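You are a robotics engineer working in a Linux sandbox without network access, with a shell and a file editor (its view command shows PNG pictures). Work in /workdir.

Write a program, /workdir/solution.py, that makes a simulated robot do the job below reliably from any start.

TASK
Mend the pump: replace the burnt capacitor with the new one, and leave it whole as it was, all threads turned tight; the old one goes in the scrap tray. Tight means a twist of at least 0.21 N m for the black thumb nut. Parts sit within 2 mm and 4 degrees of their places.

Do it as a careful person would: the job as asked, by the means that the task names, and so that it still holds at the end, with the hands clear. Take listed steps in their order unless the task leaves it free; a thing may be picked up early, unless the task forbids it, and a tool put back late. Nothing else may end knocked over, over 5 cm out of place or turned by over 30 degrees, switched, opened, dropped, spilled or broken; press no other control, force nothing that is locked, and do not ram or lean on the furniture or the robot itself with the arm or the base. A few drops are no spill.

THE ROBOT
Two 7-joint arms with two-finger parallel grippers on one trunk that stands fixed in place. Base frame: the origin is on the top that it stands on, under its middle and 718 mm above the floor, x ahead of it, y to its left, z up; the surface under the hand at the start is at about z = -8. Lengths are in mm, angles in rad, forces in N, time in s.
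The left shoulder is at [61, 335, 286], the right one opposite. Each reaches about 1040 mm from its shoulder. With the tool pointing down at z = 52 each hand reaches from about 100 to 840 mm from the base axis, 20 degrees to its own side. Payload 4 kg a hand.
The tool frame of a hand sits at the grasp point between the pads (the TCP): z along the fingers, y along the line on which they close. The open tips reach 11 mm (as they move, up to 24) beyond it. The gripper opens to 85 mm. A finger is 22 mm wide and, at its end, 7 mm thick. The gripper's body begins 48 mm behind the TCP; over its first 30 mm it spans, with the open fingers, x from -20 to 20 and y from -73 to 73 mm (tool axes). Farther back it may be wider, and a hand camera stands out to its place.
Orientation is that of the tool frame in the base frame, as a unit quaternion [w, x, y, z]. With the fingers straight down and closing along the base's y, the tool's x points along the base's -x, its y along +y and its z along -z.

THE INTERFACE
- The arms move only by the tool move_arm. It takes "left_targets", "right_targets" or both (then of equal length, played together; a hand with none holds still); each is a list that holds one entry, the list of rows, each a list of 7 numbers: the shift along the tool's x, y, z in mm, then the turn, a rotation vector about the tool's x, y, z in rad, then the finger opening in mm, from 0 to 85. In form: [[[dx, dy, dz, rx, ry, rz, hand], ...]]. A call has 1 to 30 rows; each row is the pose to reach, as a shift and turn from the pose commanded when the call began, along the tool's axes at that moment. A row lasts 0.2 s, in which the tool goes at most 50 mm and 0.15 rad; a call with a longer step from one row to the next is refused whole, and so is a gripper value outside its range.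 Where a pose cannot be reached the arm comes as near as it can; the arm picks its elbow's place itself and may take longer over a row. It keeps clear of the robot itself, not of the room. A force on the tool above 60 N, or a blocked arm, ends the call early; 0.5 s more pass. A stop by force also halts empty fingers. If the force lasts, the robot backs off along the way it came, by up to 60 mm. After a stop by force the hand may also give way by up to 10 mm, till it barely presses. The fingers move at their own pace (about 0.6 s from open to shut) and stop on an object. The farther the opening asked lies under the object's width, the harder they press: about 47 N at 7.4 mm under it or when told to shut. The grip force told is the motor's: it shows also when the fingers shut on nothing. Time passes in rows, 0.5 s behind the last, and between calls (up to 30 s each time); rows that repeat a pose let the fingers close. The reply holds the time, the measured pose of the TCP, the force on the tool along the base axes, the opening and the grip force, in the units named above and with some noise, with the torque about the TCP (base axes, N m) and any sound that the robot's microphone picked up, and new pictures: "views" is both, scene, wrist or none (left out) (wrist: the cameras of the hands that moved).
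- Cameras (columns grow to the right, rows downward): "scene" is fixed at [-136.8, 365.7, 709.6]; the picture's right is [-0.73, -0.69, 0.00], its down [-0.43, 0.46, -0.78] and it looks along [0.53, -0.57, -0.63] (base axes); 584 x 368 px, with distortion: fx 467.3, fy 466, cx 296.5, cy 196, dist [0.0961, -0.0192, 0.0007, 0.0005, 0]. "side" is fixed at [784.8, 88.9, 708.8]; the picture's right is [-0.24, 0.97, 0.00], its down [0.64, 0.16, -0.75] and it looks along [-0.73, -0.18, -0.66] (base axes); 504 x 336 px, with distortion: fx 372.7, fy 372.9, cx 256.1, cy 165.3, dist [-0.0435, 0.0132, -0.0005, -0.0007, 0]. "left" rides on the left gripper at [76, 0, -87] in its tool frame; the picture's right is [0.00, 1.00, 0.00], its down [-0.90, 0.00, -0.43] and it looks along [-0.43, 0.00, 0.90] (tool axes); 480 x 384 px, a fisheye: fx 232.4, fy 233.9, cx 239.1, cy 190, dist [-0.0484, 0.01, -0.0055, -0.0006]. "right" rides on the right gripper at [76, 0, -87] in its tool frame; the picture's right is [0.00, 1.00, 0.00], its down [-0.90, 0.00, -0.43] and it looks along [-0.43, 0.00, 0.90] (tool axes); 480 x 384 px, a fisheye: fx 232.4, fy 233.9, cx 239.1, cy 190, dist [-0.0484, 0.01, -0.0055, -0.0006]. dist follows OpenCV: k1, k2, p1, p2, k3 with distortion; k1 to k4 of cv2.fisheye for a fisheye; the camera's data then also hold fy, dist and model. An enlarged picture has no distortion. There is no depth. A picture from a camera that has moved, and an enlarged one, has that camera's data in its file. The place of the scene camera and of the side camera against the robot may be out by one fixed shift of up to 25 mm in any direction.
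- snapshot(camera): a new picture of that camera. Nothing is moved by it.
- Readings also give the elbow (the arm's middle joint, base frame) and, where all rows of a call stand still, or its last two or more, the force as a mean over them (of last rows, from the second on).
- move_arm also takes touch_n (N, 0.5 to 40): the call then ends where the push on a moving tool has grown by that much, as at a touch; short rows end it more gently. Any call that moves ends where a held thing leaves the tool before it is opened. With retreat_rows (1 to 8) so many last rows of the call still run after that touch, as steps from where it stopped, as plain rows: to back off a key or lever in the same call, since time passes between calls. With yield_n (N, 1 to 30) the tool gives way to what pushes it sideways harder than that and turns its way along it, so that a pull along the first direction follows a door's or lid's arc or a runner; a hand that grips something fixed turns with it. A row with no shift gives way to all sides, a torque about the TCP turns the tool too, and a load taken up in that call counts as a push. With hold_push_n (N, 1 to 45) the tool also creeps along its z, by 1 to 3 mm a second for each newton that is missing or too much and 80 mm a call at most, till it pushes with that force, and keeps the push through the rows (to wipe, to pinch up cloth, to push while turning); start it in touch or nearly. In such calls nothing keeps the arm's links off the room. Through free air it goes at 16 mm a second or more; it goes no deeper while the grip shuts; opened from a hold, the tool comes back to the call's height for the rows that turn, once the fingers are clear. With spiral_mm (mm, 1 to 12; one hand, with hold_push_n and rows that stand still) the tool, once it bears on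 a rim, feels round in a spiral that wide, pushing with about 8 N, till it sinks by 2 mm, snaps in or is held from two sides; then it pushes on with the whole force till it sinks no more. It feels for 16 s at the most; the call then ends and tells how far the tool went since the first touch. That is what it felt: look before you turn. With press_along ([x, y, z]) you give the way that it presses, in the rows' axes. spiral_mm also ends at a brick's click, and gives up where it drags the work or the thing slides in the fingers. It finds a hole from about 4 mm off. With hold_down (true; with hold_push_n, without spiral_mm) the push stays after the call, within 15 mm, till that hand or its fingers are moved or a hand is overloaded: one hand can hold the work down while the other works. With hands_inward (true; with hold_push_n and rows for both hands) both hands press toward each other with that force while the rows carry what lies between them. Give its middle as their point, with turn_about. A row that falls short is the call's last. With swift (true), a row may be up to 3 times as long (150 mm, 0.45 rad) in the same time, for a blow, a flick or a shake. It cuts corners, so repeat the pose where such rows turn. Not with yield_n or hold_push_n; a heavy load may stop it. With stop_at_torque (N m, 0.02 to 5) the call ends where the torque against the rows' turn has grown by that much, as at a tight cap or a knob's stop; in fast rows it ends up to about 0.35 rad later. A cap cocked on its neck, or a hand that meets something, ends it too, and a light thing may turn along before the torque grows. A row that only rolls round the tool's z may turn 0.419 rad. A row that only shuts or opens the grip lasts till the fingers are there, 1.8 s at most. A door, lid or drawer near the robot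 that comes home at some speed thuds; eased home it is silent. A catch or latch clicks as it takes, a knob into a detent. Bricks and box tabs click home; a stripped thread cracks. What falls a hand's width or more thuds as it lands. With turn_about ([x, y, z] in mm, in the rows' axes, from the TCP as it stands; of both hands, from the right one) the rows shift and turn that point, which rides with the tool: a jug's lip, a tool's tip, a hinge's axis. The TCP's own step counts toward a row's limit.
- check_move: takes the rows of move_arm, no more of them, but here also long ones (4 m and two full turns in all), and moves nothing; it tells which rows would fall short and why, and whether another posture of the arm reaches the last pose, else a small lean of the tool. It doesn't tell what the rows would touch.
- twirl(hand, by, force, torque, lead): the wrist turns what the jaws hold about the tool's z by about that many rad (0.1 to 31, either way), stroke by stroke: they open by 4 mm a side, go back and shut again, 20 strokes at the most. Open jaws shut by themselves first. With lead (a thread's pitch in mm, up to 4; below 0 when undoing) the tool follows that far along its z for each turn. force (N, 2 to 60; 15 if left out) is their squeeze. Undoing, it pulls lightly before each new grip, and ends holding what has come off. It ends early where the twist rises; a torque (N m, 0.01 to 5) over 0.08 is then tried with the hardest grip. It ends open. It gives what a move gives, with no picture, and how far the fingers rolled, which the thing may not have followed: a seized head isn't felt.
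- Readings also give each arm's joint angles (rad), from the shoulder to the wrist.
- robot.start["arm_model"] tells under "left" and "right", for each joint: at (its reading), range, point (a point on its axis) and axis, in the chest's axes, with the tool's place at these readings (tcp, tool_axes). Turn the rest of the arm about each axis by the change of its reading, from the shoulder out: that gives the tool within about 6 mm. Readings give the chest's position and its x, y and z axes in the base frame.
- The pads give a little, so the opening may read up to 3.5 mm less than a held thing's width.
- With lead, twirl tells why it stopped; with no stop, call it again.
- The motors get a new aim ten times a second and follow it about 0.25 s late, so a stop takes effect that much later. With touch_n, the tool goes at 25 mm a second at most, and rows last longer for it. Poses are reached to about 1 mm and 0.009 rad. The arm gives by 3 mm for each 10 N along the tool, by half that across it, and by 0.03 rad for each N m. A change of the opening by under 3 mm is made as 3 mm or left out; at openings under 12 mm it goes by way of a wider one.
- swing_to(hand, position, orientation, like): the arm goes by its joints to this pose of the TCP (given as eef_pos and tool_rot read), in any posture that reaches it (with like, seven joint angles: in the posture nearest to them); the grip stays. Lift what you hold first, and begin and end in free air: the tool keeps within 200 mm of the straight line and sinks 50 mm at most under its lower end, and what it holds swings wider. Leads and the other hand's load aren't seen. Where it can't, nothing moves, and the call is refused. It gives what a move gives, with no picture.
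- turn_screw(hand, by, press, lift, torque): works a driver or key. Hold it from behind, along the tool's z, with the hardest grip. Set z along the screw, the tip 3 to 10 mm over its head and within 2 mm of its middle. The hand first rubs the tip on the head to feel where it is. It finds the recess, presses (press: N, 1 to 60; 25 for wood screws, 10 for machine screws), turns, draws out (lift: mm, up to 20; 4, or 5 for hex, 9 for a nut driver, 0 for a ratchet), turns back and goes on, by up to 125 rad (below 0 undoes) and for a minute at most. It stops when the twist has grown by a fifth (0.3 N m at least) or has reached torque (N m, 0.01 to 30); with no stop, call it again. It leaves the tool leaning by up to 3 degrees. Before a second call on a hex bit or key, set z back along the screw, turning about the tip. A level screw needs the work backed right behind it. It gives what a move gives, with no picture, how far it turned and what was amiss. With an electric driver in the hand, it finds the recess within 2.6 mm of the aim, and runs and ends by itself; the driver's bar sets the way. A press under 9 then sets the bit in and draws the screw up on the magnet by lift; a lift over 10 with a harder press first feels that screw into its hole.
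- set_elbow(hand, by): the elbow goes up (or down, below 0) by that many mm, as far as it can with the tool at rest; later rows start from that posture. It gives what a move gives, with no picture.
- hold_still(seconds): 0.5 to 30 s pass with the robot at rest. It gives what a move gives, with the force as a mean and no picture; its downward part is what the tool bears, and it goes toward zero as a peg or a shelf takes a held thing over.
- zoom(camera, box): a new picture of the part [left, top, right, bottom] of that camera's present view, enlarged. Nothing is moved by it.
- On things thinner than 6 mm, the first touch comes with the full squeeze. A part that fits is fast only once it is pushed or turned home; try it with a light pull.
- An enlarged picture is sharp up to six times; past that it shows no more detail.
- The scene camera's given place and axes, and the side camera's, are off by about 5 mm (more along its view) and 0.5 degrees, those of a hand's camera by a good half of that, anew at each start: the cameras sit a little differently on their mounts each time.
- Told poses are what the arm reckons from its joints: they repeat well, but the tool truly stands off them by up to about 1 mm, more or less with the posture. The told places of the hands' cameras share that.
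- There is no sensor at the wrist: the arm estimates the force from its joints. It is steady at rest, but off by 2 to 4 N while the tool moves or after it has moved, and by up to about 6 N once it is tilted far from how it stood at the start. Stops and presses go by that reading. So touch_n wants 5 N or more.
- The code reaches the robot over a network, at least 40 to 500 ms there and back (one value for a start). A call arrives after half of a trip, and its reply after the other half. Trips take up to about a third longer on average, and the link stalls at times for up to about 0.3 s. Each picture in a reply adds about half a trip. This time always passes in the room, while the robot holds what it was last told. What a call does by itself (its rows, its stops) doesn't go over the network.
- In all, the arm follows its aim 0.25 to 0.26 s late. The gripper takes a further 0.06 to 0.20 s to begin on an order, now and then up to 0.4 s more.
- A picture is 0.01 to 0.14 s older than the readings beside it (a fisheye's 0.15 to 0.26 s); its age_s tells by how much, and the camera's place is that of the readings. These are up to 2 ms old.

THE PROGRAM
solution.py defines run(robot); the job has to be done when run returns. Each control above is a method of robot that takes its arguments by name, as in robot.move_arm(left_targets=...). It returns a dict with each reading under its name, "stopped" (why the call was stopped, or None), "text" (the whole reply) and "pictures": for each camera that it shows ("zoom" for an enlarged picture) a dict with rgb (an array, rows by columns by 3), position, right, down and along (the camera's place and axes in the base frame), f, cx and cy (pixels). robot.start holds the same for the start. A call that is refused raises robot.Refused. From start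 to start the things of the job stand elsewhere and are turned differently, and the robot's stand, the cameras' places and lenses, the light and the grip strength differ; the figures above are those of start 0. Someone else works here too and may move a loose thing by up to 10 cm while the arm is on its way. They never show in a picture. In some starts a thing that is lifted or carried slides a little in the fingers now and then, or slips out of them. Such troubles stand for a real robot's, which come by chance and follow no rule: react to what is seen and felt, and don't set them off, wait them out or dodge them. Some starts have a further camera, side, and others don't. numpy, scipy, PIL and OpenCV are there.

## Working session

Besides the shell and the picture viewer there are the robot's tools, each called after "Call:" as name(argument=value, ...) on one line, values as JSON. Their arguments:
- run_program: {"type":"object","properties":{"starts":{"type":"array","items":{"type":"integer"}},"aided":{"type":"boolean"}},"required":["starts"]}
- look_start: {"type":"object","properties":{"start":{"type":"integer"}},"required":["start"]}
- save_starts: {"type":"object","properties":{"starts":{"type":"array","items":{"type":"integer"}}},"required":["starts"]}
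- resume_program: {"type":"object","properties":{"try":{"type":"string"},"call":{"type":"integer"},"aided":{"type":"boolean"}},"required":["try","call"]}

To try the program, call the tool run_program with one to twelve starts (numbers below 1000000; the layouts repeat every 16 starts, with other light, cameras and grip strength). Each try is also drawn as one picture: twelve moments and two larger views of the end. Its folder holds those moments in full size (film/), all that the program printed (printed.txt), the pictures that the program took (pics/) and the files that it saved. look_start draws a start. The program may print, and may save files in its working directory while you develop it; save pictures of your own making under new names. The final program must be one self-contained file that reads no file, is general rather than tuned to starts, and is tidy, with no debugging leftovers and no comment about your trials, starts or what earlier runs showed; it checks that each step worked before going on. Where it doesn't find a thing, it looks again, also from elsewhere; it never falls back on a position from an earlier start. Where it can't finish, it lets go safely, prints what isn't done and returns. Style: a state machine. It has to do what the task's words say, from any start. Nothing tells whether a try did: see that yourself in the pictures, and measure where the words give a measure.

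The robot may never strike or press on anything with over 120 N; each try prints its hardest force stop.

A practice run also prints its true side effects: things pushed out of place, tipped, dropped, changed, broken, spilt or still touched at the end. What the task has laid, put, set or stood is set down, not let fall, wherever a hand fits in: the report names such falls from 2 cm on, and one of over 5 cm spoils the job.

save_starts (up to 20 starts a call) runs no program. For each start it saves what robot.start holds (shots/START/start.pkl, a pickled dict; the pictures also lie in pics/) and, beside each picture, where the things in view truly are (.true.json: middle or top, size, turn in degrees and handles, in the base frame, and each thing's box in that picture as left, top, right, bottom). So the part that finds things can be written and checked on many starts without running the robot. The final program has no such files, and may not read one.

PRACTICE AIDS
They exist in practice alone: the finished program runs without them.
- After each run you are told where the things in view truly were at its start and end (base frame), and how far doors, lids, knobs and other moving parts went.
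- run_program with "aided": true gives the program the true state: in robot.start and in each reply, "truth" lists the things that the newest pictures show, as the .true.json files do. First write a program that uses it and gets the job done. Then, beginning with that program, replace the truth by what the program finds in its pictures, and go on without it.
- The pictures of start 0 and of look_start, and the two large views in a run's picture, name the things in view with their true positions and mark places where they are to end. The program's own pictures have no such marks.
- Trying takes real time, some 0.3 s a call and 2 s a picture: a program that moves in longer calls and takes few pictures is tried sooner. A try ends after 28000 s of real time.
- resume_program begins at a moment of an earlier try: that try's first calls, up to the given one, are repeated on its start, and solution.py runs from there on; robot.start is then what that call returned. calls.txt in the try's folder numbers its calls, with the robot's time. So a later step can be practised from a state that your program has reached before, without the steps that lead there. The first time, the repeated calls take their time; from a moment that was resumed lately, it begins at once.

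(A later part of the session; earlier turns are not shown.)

```bash
cd /workdir && ls && cat src/10_geom.py src/20_arm.py
```

```text
dev.py
e1.py
e2.py
e3.py
e4.py
e5.py
kin.py
lib0.py
model.py
mont.py
pics
pr.sh
runs
shots
solution.py
src
start0
t.py
truth.py
view
import math

import cv2
import numpy as np
from scipy import ndimage
from scipy.optimize import least_squares
from scipy.spatial.transform import Rotation

HANDS = ("left", "right")
X, Y, Z = np.eye(3)


class Trouble(Exception):
    """A step did not work out; the state machine decides what comes next."""


# ---------------------------------------------------------------- geometry

def unit(v):
    v = np.asarray(v, float)
    return v / (np.linalg.norm(v, axis=-1, keepdims=True) + 1e-12)


def turn(vector):
    return Rotation.from_rotvec(vector).as_matrix()


def turn_vector(matrix):
    return Rotation.from_matrix(matrix).as_rotvec()


def wrap(angle, period=2 * math.pi):
    return (angle + period / 2) % period - period / 2


def heading(angle):
    return np.array([math.cos(angle), math.sin(angle), 0.0])


def bearing(v):
    return math.atan2(v[1], v[0])


def pose(position=(0, 0, 0), axes=np.eye(3)):
    T = np.eye(4)
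    T[:3, :3], T[:3, 3] = axes, position
    return T


def shift(x=0.0, y=0.0, z=0.0):
    return pose((x, y, z))


def spin(vector):
    return pose(axes=turn(vector))


def frame(position, z, x):
    """The pose with this z axis whose x axis is as near to x as can be."""
    z = unit(z)
    y = unit(np.cross(z, x))
    return pose(position, np.column_stack([np.cross(y, z), y, z]))


def upright(position, yaw):
    return frame(position, Z, heading(yaw))


def downward(position, yaw):
    """A tool pose with the fingers down and the camera on the side that yaw names."""
    return frame(position, -Z, heading(yaw))


def inverse(T):
    return pose(-T[:3, :3].T @ T[:3, 3], T[:3, :3].T)


def apply(T, points):
    return np.asarray(points, float) @ T[:3, :3].T + T[:3, 3]


def nudged(T, step):
    """T moved by a shift and a rotation vector along its own axes."""
    return T @ pose(step[:3], turn(step[3:6]))


def gap(A, B):
    """The distance and the angle between two poses."""
    return np.linalg.norm(A[:3, 3] - B[:3, 3]), np.linalg.norm(turn_vector(A[:3, :3].T @ B[:3, :3]))


def line(A, B, step=40.0, angle=0.13):
    """The poses after A on the straight way to B."""
    D = inverse(A) @ B
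    whole = np.r_[D[:3, 3], turn_vector(D[:3, :3])]
    n = max(1, math.ceil(np.linalg.norm(whole[:3]) / step), math.ceil(np.linalg.norm(whole[3:]) / angle))
    return [nudged(A, whole * i / n) for i in range(1, n + 1)]


class Solid:
    """A box (three half sizes) or a cylinder along z (radius, half length)."""

    def __init__(self, T, *half):
        self.to_own, self.half = inverse(T), np.array(half, float)

    def distance(self, points):
        p = np.abs(apply(self.to_own, points))
        if len(self.half) == 2:
            p = np.stack([np.hypot(p[..., 0], p[..., 1]), p[..., 2]], -1)
        p = p - self.half
        return np.linalg.norm(np.maximum(p, 0), axis=-1) + np.minimum(p.max(-1), 0)


def rod(a, b, radius):
    a, b = np.array(a, float), np.array(b, float)
    return Solid(frame((a + b) / 2, b - a, [0.6, 0.7, 0.1]), radius, np.linalg.norm(b - a) / 2)


# ---------------------------------------------------------------- the robot's own shape

MAST = [rod((0, 0, -20), (0, 0, 85), 48), Solid(shift(-15, 0, 92), 88, 34, 16),
        rod((0, 0, 90), (-270, 0, 1100), 22)]


def finger_reach(opening):
    """How far the finger tips stand out beyond the TCP."""
    return 24.0 - 13.0 * (opening / 85.0) ** 2.4


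def hand_balls(opening):
    """The hand as balls (x, y, z, radius) in the tool frame."""
    y, tip = opening / 2, finger_reach(opening)
    balls = []
    for side in (-1, 1):
        balls += [(x, side * (y + 3.5), tip - z, 4.5) for x in (-7, 0, 7) for z in (4.5, 12, 20)]
        balls += [(x, side * (y + 7), tip - 31, 8) for x in (-5, 5)]
        balls += [(x, side * (y + 15), tip - 46, 13) for x in (-5, 5)]
        balls += [(0, side * (31 + 0.55 * y), -58, 19), (0, side * 44, -78, 20), (0, side * 20, -68, 21)]
        balls += [(62, side * 26, -158, 24)]
    balls += [(0, 0, z, 44) for z in (-112, -150)] + [(0, 0, z, 47) for z in (-195, -240, -300)]
    balls += [(84, 0, -102, 25), (60, 0, -158, 27), (-56, 0, -100, 24)]
    return np.array(balls, float)


class Chain:
    """Forward and inverse kinematics of one arm, for many postures at a time."""

    def __init__(self, model, chest):
        self.at, self.range = np.array(model["at"]), np.array(model["range"])
        self.point, self.axis = apply(chest, model["point"]), unit(model["axis"]) @ chest[:3, :3].T
        tool = np.array(model["tool_axes"])
        self.tool = chest @ frame(model["tcp"], tool[2], tool[0])
        self.cross = np.cross(np.eye(3), self.axis[:, None, :])
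        self.shoulder = np.r_[self.point[0, :2], self.point[1, 2]]

    def forward(self, q):
        """The tool poses, and each joint's point and axis."""
        d = (np.atleast_2d(q) - self.at)[..., None, None]
        steps = np.eye(3) + np.sin(d) * self.cross + (1 - np.cos(d)) * (self.cross @ self.cross)
        T = np.tile(np.eye(4), (len(d), 1, 1))
        points, axes = np.zeros((2, len(d), 7, 3))
        for i in range(7):
            points[:, i] = T[:, :3, :3] @ self.point[i] + T[:, :3, 3]
            axes[:, i] = T[:, :3, :3] @ self.axis[i]
            T[:, :3, :3] = T[:, :3, :3] @ steps[:, i]
            T[:, :3, 3] = points[:, i] - T[:, :3, :3] @ self.point[i]
        return T @ self.tool, points, axes

    def solve(self, targets, seed=None):
        """Elbow-up postures for the tool poses, and the room (rad) left to the nearest joint's end."""
        targets = np.array(targets).reshape(-1, 4, 4)
        q = self.first_guess(targets) if seed is None else np.zeros((len(targets), 7)) + seed
        free = [0, 1, 3, 4, 5, 6]
        for _ in range(14):
            T, points, axes = self.forward(q)
            miss = np.c_[(targets[:, :3, 3] - T[:, :3, 3]) / 300,
                         turn_vector(targets[:, :3, :3] @ T[:, :3, :3].transpose(0, 2, 1))]
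            J = np.concatenate([np.cross(axes, T[:, None, :3, 3] - points) / 300, axes], -1)[:, free]
            dq = np.linalg.solve(J @ J.transpose(0, 2, 1) + 1e-4 * np.eye(6), J @ miss[..., None])[..., 0]
            q[:, free] += dq / np.maximum(1, np.abs(dq).max(1, keepdims=True) / 0.6)
            if np.abs(miss).max() < 1e-4:
                break
        if seed is None:
            q = wrap(q)
        room = np.minimum(q - self.range[:, 0], self.range[:, 1] - q)
        room[:, 3] = np.minimum(room[:, 3] * 2, q[:, 3] - 0.25)
        room[:, 5] = np.minimum(room[:, 5], q[:, 5] - 0.1)
        return q, np.where(np.abs(miss).max(1) < 2e-3, room.min(1), -1.0)

    def first_guess(self, targets):
        links = np.linalg.norm([self.point[3] - self.point[1], self.point[5] - self.point[3]], axis=1)
        wrist = targets[:, :3, 3] - np.linalg.norm(self.tool[:3, 3] - self.point[5]) * targets[:, :3, 2] - self.shoulder
        reach = np.linalg.norm(wrist, axis=1)
        q = np.zeros((len(targets), 7))
        q[:, 0] = np.arctan2(wrist[:, 1], wrist[:, 0]) * self.axis[0, 2]
        q[:, 3] = np.arccos(np.clip((reach ** 2 - links @ links) / (2 * links.prod()), -0.95, 0.99))
        q[:, 1] = np.arccos(wrist[:, 2] / reach) - np.arctan2(links[1] * np.sin(q[:, 3]),
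                                                              links[0] + links[1] * np.cos(q[:, 3]))
        for joint, moved, wanted in ((4, 5, None), (5, 6, targets[:, :3, 2]), (6, None, targets[:, :3, 0])):
            T, points, axes = self.forward(q)
            about = axes[:, joint]
            if joint == 4:
                now, wanted = axes[:, 5], np.cross(T[:, :3, 2], targets[:, :3, 2])
            else:
                now = T[:, :3, 2 if joint == 5 else 0]
            q[:, joint] = np.arctan2((np.cross(now, wanted) * about).sum(1), (now * wanted).sum(1))
        return q

    def balls(self, q, opening, load=()):
        """The hand, what it holds and the arm as balls in the base frame, and how many belong to the hand."""
        T, p, _ = self.forward(q)
        own = np.vstack([hand_balls(opening), np.reshape(load, (-1, 4))])
        hand = own[:, :3] @ T[:, :3, :3].transpose(0, 2, 1) + T[:, None, :3, 3]
        links = [(5, 3, t, 47) for t in np.linspace(0, 1, 6)] + [(3, 1, t, 50) for t in np.linspace(0, 1, 8)]
        arm = np.stack([p[:, a] + (p[:, b] - p[:, a]) * t for a, b, t, _ in links], 1)
        column = np.tile(self.shoulder - np.outer(np.arange(1, 6) * 55.0, Z), (len(T), 1, 1))
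        return (np.concatenate([hand, arm, column], 1),
                np.r_[own[:, 3], [link[3] for link in links], [52] * 5], len(own))
```

```bash
cd /workdir && cat src/30_motion.py src/40_eye.py dev.py e5.py mont.py
```

```text
# ---------------------------------------------------------------- moving

class Rig:
    """The robot with its latest readings, its two arms and what is known to stand in their way."""

    def __init__(self, robot):
        self.robot, self.readings = robot, dict(robot.start)
        self.table = 0.0
        self.solids = {}
        chest = pose(robot.start["chest position"], np.array(robot.start["chest axes"]).T)
        self.arms = [Arm(self, name, Chain(robot.start["arm_model"][name], chest)) for name in HANDS]
        self.arms[0].other, self.arms[1].other = self.arms[1], self.arms[0]

    def call(self, control, **arguments):
        reply = getattr(self.robot, control)(**arguments)
        self.readings.update(reply)
        return reply


class Arm:
    def __init__(self, rig, name, chain):
        self.rig, self.name, self.chain, self.other = rig, name, chain, None
        self.side = 1 if name == "left" else -1
        self.opening = min(85.0, self.width)
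        self.load = np.zeros((0, 4))
        self.aim = self.pose
        self.eye = Eye(self, rig.readings["pictures"][name])

    def reading(self, what):
        return np.array(self.rig.readings[f"{self.name}_{what}"], float)

    @property
    def pose(self):
        return pose(self.reading("eef_pos"), Rotation.from_quat(np.roll(self.reading("tool_rot"), -1)).as_matrix())

    @property
    def joints(self):
        return self.reading("joint angles")

    @property
    def width(self):
        return float(self.reading("grip_width"))

    def balls(self):
        centres, radii, _ = self.chain.balls(self.joints, self.width, self.load)
        return centres[0], radii

    def clearance(self, q, opening=None, ignore=(), other=True):
        """For each posture, the least distance to the things on the table and to the rest of the robot.

        The robot's own parts count 15 mm nearer than they are. With other=False the other arm is taken
        to be out of the way but for its column; other may also give that arm's balls."""
        centres, radii, n = self.chain.balls(q, self.width if opening is None else opening, self.load)
        hand, links = centres[:, :n], centres[:, :n + 14]
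        gaps = [solid.distance(hand) - radii[:n]
                for name, solids in self.rig.solids.items() if name not in ignore for solid in solids]
        if "table" not in ignore:
            gaps.append(hand[..., 2] - radii[:n] - self.rig.table)
        gaps += [solid.distance(links) - radii[:n + 14] - 15 for solid in MAST]
        if isinstance(other, bool):
            other = [part[0 if other else -6:] for part in self.other.balls()]
        gaps.append(ball_gaps(links, radii[:n + 14], *other) - 15)
        gaps.append(ball_gaps(hand, radii[:n], centres[:, n + 9:], radii[n + 9:]) - 15)
        return np.min([g.min(1) for g in gaps], axis=0)

    def play(self, poses, opening=None, **options):
        """Runs through the poses, and tells why the robot stopped, if it did."""
        if opening is not None:
            self.opening = float(np.clip(opening, 0, 85))
        for first in range(0, len(poses), 30):
            part = poses[first:first + 30]
            steps = [inverse(self.aim) @ T for T in part]
            rows = [[*map(float, D[:3, 3]), *map(float, turn_vector(D[:3, :3])), self.opening] for D in steps]
            reply = self.rig.call("move_arm", **{f"{self.name}_targets": [rows]}, **options)
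            short = "out of reach" in reply["text"]
            self.aim = self.pose if reply["stopped"] or short or "hold_push_n" in options else part[-1]
            if reply["stopped"] or short:
                return reply["stopped"] or "out of reach"
        return None

    def go(self, T, opening=None, step=40.0, within=None):
        """Straight to the pose; with within (mm), corrected until it reads that near."""
        stop = self.play(line(self.aim, T, step), opening)
        for _ in range(3 if within else 0):
            distance, angle = gap(self.pose, T)
            if stop or distance + 60 * angle < within + 0.15:
                break
            self.aim = self.pose
            stop = self.play(line(self.aim, T, step) + [T])
        if stop:
            raise Trouble(f"the {self.name} arm stopped short: {stop}")

    def grip(self, opening):
        self.play([self.aim], opening)

    def route(self, goal, opening, ignore=()):
        """Postures from here to the goal posture that keep clear of everything, or None."""
        here = self.joints
        ends = self.chain.forward([here, goal])[0]
        end_gaps = self.clearance(np.array([here, goal]), opening, ignore)
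        middles = [None, (400, 0, 400), (330, 330 * self.side, 420), (430, -120 * self.side, 330)]
        for middle in middles:
            for height in (None, 150, 290, 380):
                stops = [here, goal]
                if height:
                    raised = [shift(z=max(25, height + self.rig.table - T[2, 3])) @ T for T in ends]
                    q, room = self.chain.solve(raised, np.array(stops))
                    if room.min() < -0.05:
                        continue
                    stops[1:1] = q
                if middle:
                    q = self.chain.solve(downward(middle, 0))[0][0]
                    q[6] = (here[6] + goal[6]) / 2
                    stops.insert(len(stops) // 2, q)
                path = np.vstack([np.linspace(a, b, 2 + int(np.abs(b - a).max() / 0.02))[1:]
                                  for a, b in zip(stops, stops[1:])])
                places = self.chain.forward(path)[0][:, :3, 3]
                wanted = np.minimum(20, np.min([g - 3 + 0.12 * np.linalg.norm(places - T[:3, 3], axis=1)
                                                for g, T in zip(end_gaps, ends)], axis=0))
                if np.all(self.clearance(path, opening, ignore) >= wanted):
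                    return path
        return None

    def travel(self, T, opening=None, within=None, ignore=()):
        """Round the obstacles to the pose, arriving with the elbow up."""
        goal, room = self.chain.solve(T)
        path = self.route(goal[0], max(self.width, opening or 0), ignore) if room[0] > 0 else None
        if path is None:
            raise Trouble(f"the {self.name} arm has no free way")
        poses, along = [self.aim], list(self.chain.forward(path)[0][:-1]) + [T]
        for now, ahead in zip(along, along[1:]):
            distance, angle = gap(poses[-1], ahead)
            if distance > 47 or angle > 0.14:
                poses.append(now)
        stop = self.play(poses[1:] + [T], opening)
        if stop:
            raise Trouble(f"the {self.name} arm stopped on its way: {stop}")
        if within:
            self.go(T, within=within)


def ball_gaps(centres, radii, others, other_radii):
    """For each ball of each posture, the gap to the nearest of the other balls."""
    square = ((centres ** 2).sum(-1)[..., None] + (others ** 2).sum(-1)[..., None, :]
              - 2 * centres @ np.swapaxes(others, -1, -2))
    return (np.sqrt(np.maximum(square, 0)) - other_radii).min(-1) - radii


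# ---------------------------------------------------------------- cameras

class View:
    """A picture of a hand camera. Its pose is the told one, put right by the eye's calibration."""

    def __init__(self, picture, eye):
        self.rgb, self.eye, self.tool = picture["rgb"], eye, eye.arm.pose
        self.told = frame(picture["position"], picture["along"], picture["right"])
        self.focal = np.array([picture["f"], picture.get("fy", picture["f"])])
        self.centre = np.array([picture["cx"], picture["cy"]])
        self.bend = picture["dist"] if picture.get("model") == "fisheye" else None

    @property
    def pose(self):
        return nudged(self.told, self.eye.correction)

    def project(self, points, camera=None):
        p = apply(inverse(self.pose if camera is None else camera), points)
        if self.bend is None:
            return self.centre + self.focal * p[..., :2] / np.maximum(p[..., 2:], 1e-3)
        off = np.hypot(p[..., :1], p[..., 1:2]) + 1e-9
        angle = np.minimum(np.arctan2(off, p[..., 2:]), 1.4)
        return self.centre + self.focal * p[..., :2] / off * angle * np.polyval([*self.bend[::-1], 1], angle ** 2)

    def rays(self, pixels):
        p = (np.asarray(pixels, float) - self.centre) / self.focal
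        if self.bend is not None:
            bent = angle = np.linalg.norm(p, axis=-1, keepdims=True) + 1e-9
            for _ in range(6):
                angle = bent / np.polyval([*self.bend[::-1], 1], angle ** 2)
            p = p / bent * np.tan(angle)
        return unit(np.concatenate([p, np.ones_like(p[..., :1])], -1)) @ self.pose[:3, :3].T

    def at_height(self, pixels, z):
        rays, origin = self.rays(pixels), self.pose[:3, 3]
        return origin + rays * (z - origin[2]) / rays[..., 2:]


class Eye:
    def __init__(self, arm, picture):
        self.arm, self.correction = arm, np.zeros(6)
        self.first = View(picture, self)
        self.mount = inverse(arm.pose) @ self.first.told

    def look(self):
        return View(self.arm.rig.call("snapshot", camera=self.arm.name)["pictures"][self.arm.name], self)

    def zoom(self, point, radius):
        """An enlarged picture of the ball of that radius round the point."""
        camera = nudged(self.arm.pose @ self.mount, self.correction)
        middle = self.first.project(point, camera)
        half = np.clip(self.first.focal[0] * radius / np.linalg.norm(point - camera[:3, 3]), 25, 130)
        size = np.array(self.first.rgb.shape[1::-1])
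        middle = np.clip(middle, half, size - half)
        box = [int(round(v)) for v in (*(middle - half), *(middle + half))]
        return View(self.arm.rig.call("zoom", camera=self.arm.name, box=box)["pictures"]["zoom"], self)


# ---- development only
import pickle, time, os
np.set_printoptions(precision=2, suppress=True, linewidth=220)
TRUTH = {}
def _note(r):
    t = r.get('truth')
    if t:
        for a in (t['things'] if isinstance(t, dict) else t):
            if 'centre' in a: TRUTH[a['name']] = a
_call = Rig.call
_count = [0]
def _logged(self, control, **k):
    t0 = time.time(); c0 = self.readings['clock']
    try:
        r = _call(self, control, **k)
    except Exception as e:
        print('  REFUSED', control, e); raise
    _note(r); _count[0] += 1
    h = k.get('hand') or ('left' if 'left_targets' in k else 'right' if 'right_targets' in k else None)
    R = self.readings
    opts = {a: b for a, b in k.items() if 'targets' not in a and a not in ('hand', 'position', 'orientation', 'like')}
    if h and control != 'check_move':
        n = len(k.get(h + '_targets', [[]])[0])
        extra = [l for l in r['text'].split('\n') if not (l.startswith(('left_', 'right_', 'chest', 'clock')) or 'joints allow' in l)]
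        print(f"  #{_count[0]} {control} {h} n={n} {opts or ''} t={R['clock']} p={R[h+'_eef_pos']} q={np.round(R[h+'_joint angles'],2).tolist()} F={R[h+'_wrist_force']} M={R[h+'_moment']} w={R[h+'_grip_width']}/{R[h+'_finger_force']} {' | '.join(extra)}")
    elif control == 'check_move':
        print(f"  #{_count[0]} check_move {h}", r['text'].replace('\n', ' | '))
    return r
Rig.call = _logged
def keep(name, v, **more):
    cv2.imwrite(name + '.png', v.rgb[:, :, ::-1])
    d = {k: x for k, x in v.__dict__.items() if k in ('tool', 'told', 'focal', 'centre', 'bend')}
    d.update(hand=v.eye.arm.name, correction=v.eye.correction.copy(), mount=v.eye.mount, width=v.eye.arm.width, joints=v.eye.arm.joints,
             other_tool=v.eye.arm.other.pose, other_joints=v.eye.arm.other.joints, other_width=v.eye.arm.other.width, truth=dict(TRUTH), **more)
    pickle.dump(d, open(name + '.pkl', 'wb'))
    return v
def truth_solids(rig):
    t = TRUTH['blue water pump']; s = t['size'][0] / 223; z = t['foot_top_z'][0]
    rig.table = z
    P = upright([*TRUTH['black thumb nut']['centre'][:2], z], math.radians(t['yaw']))
    rig.solids['pump'] = [Solid(P @ shift(-10 * s, 0, 62 * s), 113 * s, 55 * s, 62 * s)]
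    rig.solids['cover'] = [Solid(P @ shift(-23.5 * s, 0, 160 * s), 48 * s, 28 * s, 41 * s)]
    if 'water pump leaflet' in TRUTH:
        t = TRUTH['water pump leaflet']; L = upright(t['centre'], math.radians(t['yaw']))
        rig.solids['leaflet'] = [Solid(L @ spin([math.atan2(t['size'][2], t['size'][1]), 0, 0]), t['size'][0] / 2, math.hypot(*t['size'][1:]) / 2, 5)]
    return P, s
def run(robot):
    print(time.ctime())
    _note(robot.start); rig = Rig(robot); P, s = truth_solids(rig)
    for a in rig.arms: keep('s0' + a.name, a.eye.first)
    for k, (x, y, yaw) in enumerate([(215, 170, math.pi), (300, 200, 0)]):
        for a in sorted(rig.arms, key=lambda a: a.side * a.pose[1, 3]):
            try:
                T = downward([x, y * a.side, 420], yaw)
                print('plan', a.name, a.chain.solve(T))
                a.travel(T)
                keep(f's{k+1}' + a.name, a.eye.look())
            except Trouble as e: print('TROUBLE', e)
    top = apply(P, [-23.5 * s, 0, 183 * s])
    for a in rig.arms:
      try:
        a.other.travel(downward([300, 520 * a.other.side, 450], -0.8 * a.other.side + 0.7*a.other.side))
        base = downward(top + [0, 0, 60], 0); j = a.chain.solve(base)[0][0, 6]
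        sgn = a.chain.solve(base @ spin([0, 0, 0.1]))[0][0, 6] - j
        sgn = np.sign(wrap(sgn))
        views = [base @ spin([0, 0, sgn * (w - j)]) @ shift(z=-h) @ spin([tx, ty, 0]) for w, h, tx, ty in
                 [(-2.4, 0, 0, 0), (-0.8, 0, 0, 0), (0.8, 0, 0, 0), (2.4, 0, 0, 0), (1.6, 100, 0, 0), (1.2, 15, 0.4, 0), (0.8, 15, -0.4, 0), (0, 15, 0, -0.4)]]
        for k, T in enumerate(views):
            q, room = a.chain.solve(T); c = a.clearance(q)
            print('view', a.name, k, q, room, c)
            if room[0] < 0.1 or c[0] < 0: continue
            try:
                a.travel(T)
                keep(f'c{k}' + a.name, a.eye.zoom(top, 60 * s))
            except Trouble as e: print('TROUBLE', e)
      except Trouble as e: print('TROUBLE', e)
    print(time.ctime())
import sys,cv2,numpy as np
out,cols=sys.argv[1],int(sys.argv[2]); fs=sys.argv[3:]
S=int(__import__('os').environ.get('S',480))
ims=[]
for f in fs:
    im=cv2.imread(f); k=S/max(im.shape[:2])
    if abs(k-1)>1e-6: im=cv2.resize(im,None,fx=k,fy=k,interpolation=cv2.INTER_AREA if k<1 else cv2.INTER_CUBIC)
    ims.append((f,im))
H=max(i.shape[0] for _,i in ims);W=max(i.shape[1] for _,i in ims)
res=[]
for f,im in ims:
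    im=cv2.copyMakeBorder(im,0,H-im.shape[0],0,W-im.shape[1],0)
    p=f.split('/'); lab=(p[1].split('_')[-1]+' ' if len(p)>2 else '')+p[-1][:-4]
    cv2.putText(im,lab,(4,16),0,0.5,(0,255,255),1); res.append(im)
while len(res)%cols: res.append(np.zeros_like(res[0]))
cv2.imwrite('/workdir/view/'+out+'.png',np.vstack([np.hstack(res[i:i+cols]) for i in range(0,len(res),cols)]))
```

```bash
cd /workdir && grep -c TROUBLE runs/008_start*/printed.txt; grep TROUBLE runs/008_start*/printed.txt; ls runs/008_start0; python mont.py s0 3 runs/008_start0/s{0,1,2}left.png runs/008_start0/s{0,1,2}right.png runs/008_start4/s{0,1,2}left.png runs/008_start4/s{0,1,2}right.png
```

```text
runs/008_start0/printed.txt:0
runs/008_start11/printed.txt:0
runs/008_start3/printed.txt:0
runs/008_start4/printed.txt:0
runs/008_start6/printed.txt:0
runs/008_start8/printed.txt:0
c0left.pkl
c0left.png
c0right.pkl
c0right.png
c1left.pkl
c1left.png
c1right.pkl
c1right.png
c2left.pkl
c2left.png
c2right.pkl
c2right.png
c3left.pkl
c3left.png
c3right.pkl
c3right.png
c4left.pkl
c4left.png
c4right.pkl
c4right.png
c5left.pkl
c5left.png
c5right.pkl
c5right.png
c6left.pkl
c6left.png
c6right.pkl
c6right.png
c7left.pkl
c7left.png
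c7right.pkl
c7right.png
calls.txt
film
film.png
pics
printed.txt
s0left.pkl
s0left.png
s0right.pkl
s0right.png
s1left.pkl
s1left.png
s1right.pkl
s1right.png
s2left.pkl
s2left.png
s2right.pkl
s2right.png
solution.py
```

View /workdir/view/s0.png

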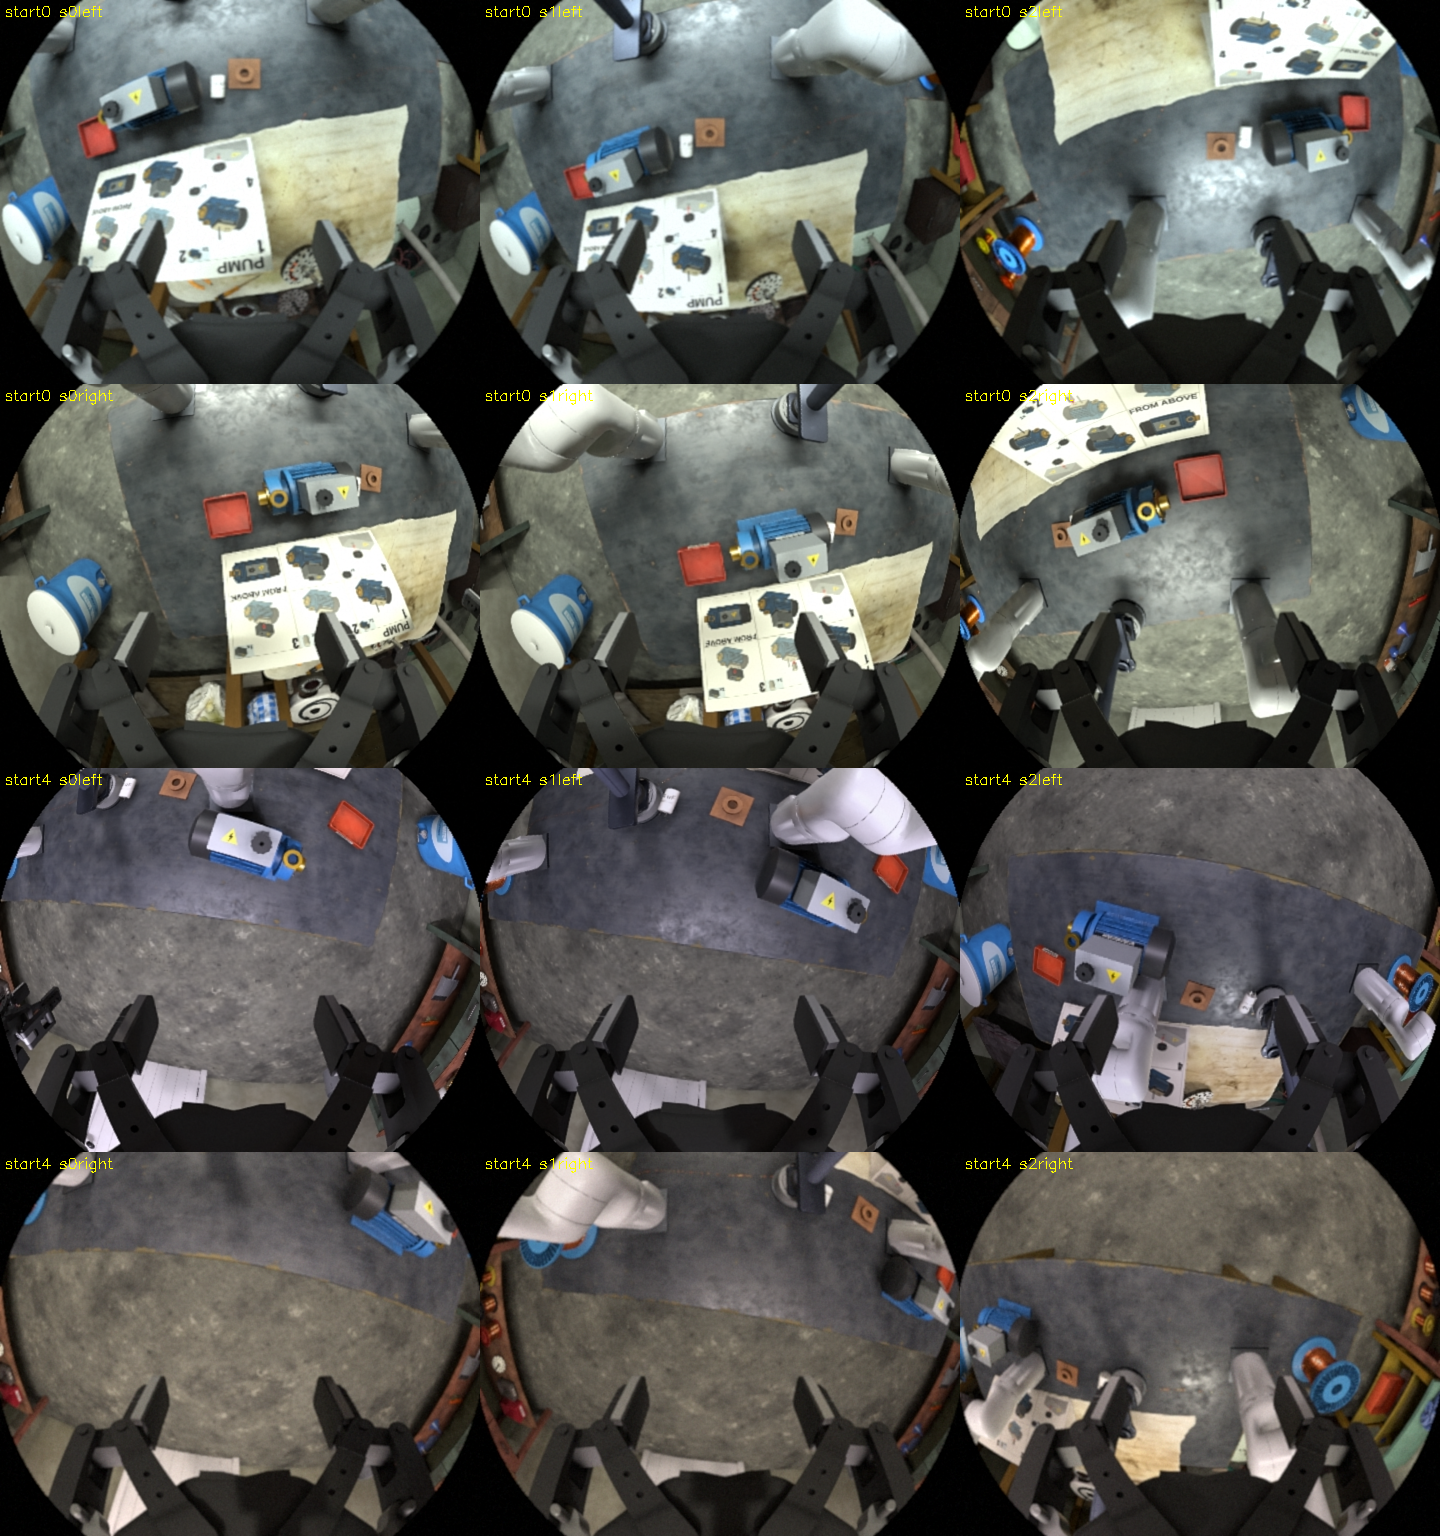

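```bash
cd /workdir && S=360 python mont.py c0 4 runs/008_start0/c{0..7}left.png runs/008_start8/c?right.png; ls runs/008_start*/c*.png | wc -l; ls runs/008_start8/c*.png; python - <<'E'
import pickle
d=pickle.load(open('runs/008_start0/c0left.pkl','rb'))
for k,v in d['truth'].items(): print(k,v)
E
```

```text
87
runs/008_start8/c0left.png
runs/008_start8/c0right.png
runs/008_start8/c1left.png
runs/008_start8/c1right.png
runs/008_start8/c2left.png
runs/008_start8/c2right.png
runs/008_start8/c3left.png
runs/008_start8/c3right.png
runs/008_start8/c4left.png
runs/008_start8/c4right.png
runs/008_start8/c5left.png
runs/008_start8/c5right.png
runs/008_start8/c6left.png
runs/008_start8/c6right.png
runs/008_start8/c7left.png
runs/008_start8/c7right.png
blue water pump {'name': 'blue water pump', 'centre': [286.0, -41.0, 83.0], 'size': [211.0, 103.0, 182.0], 'yaw': -76.0, 'tilt': 0, 'foot_top_z': [-8.0, 175.0]}
grey terminal cover {'name': 'grey terminal cover', 'centre': [283.0, -29.0, 136.0], 'size': [90.0, 53.0, 60.0], 'yaw': -76.0, 'tilt': 0, 'foot_top_z': [106.0, 166.0]}
new capacitor {'name': 'new capacitor', 'centre': [275.0, 95.0, 6.0], 'size': [28.0, 28.0, 56.0], 'yaw': -91.0, 'tilt': 90, 'foot_top_z': [-13.0, 26.0]}
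black thumb nut {'name': 'black thumb nut', 'centre': [288.0, -51.0, 176.0], 'size': [28.0, 27.0, 16.0], 'yaw': -62.0, 'tilt': 0, 'foot_top_z': [168.0, 184.0]}
water pump leaflet {'name': 'water pump leaflet', 'centre': [505.0, -13.0, 118.0], 'size': [394.0, 181.0, 249.0], 'yaw': -79.0, 'tilt': 0, 'foot_top_z': [-7.0, 242.0]}
spares block {'name': 'spares block', 'centre': [243.0, 149.0, 2.0], 'size': [65.0, 65.0, 20.0], 'yaw': -90.0, 'tilt': 0, 'foot_top_z': [-8.0, 12.0]}
scrap tray {'name': 'scrap tray', 'centre': [355.0, -207.0, 5.0], 'size': [97.0, 91.0, 24.0], 'yaw': -81.0, 'tilt': 0, 'foot_top_z': [-8.0, 17.0]}
```

View /workdir/view/c0.png

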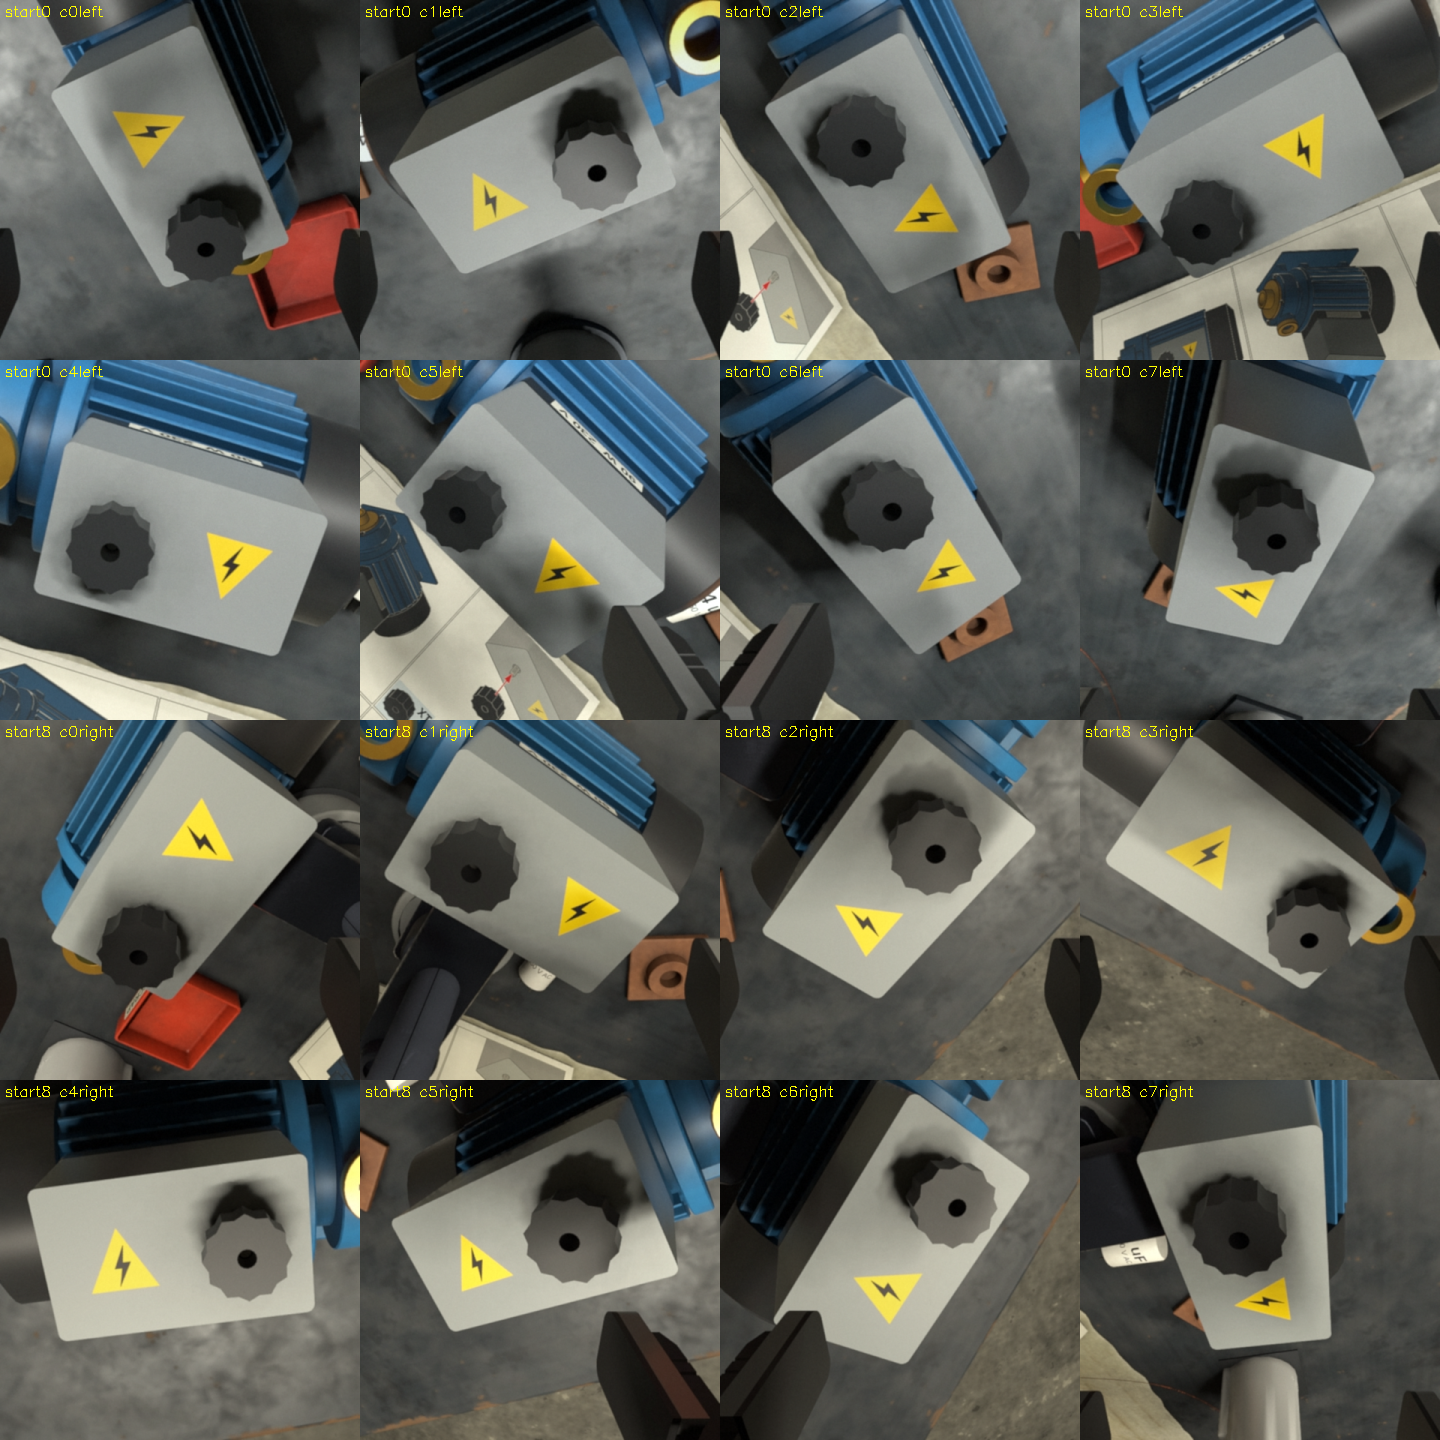

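```bash
cd /workdir && ls runs/ runs/004_start13/*.png runs/005_start13/*.png runs/006_start13/*.png runs/007_start13/*.png | tr '\n' ' '; S=360 python mont.py b0 4 runs/006_start13/b*.png runs/007_start13/c*.png
```

```text
runs/004_start13/a0.png runs/004_start13/a1.png runs/004_start13/a2.png runs/004_start13/a3.png runs/004_start13/a4.png runs/004_start13/a50.png runs/004_start13/a51.png runs/004_start13/a52.png runs/004_start13/f1.png runs/004_start13/film.png runs/005_start13/b0.png runs/005_start13/b1.png runs/005_start13/b2.png runs/005_start13/b3.png runs/005_start13/b4.png runs/005_start13/b5.png runs/005_start13/b6.png runs/005_start13/b7.png runs/005_start13/b8.png runs/005_start13/film.png runs/006_start13/b2.png runs/006_start13/b3.png runs/006_start13/b4.png runs/006_start13/b5.png runs/006_start13/b6.png runs/006_start13/b7.png runs/006_start13/b8.png runs/006_start13/film.png runs/007_start13/c0.png runs/007_start13/c1.png runs/007_start13/c2.png runs/007_start13/c3.png runs/007_start13/c4.png runs/007_start13/c5.png runs/007_start13/c6.png runs/007_start13/film.png  runs/: 002_start10 004_start13 005_start13 006_start13 007_start13 008_start0 008_start11 008_start3 008_start4 008_start6 008_start8 
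```

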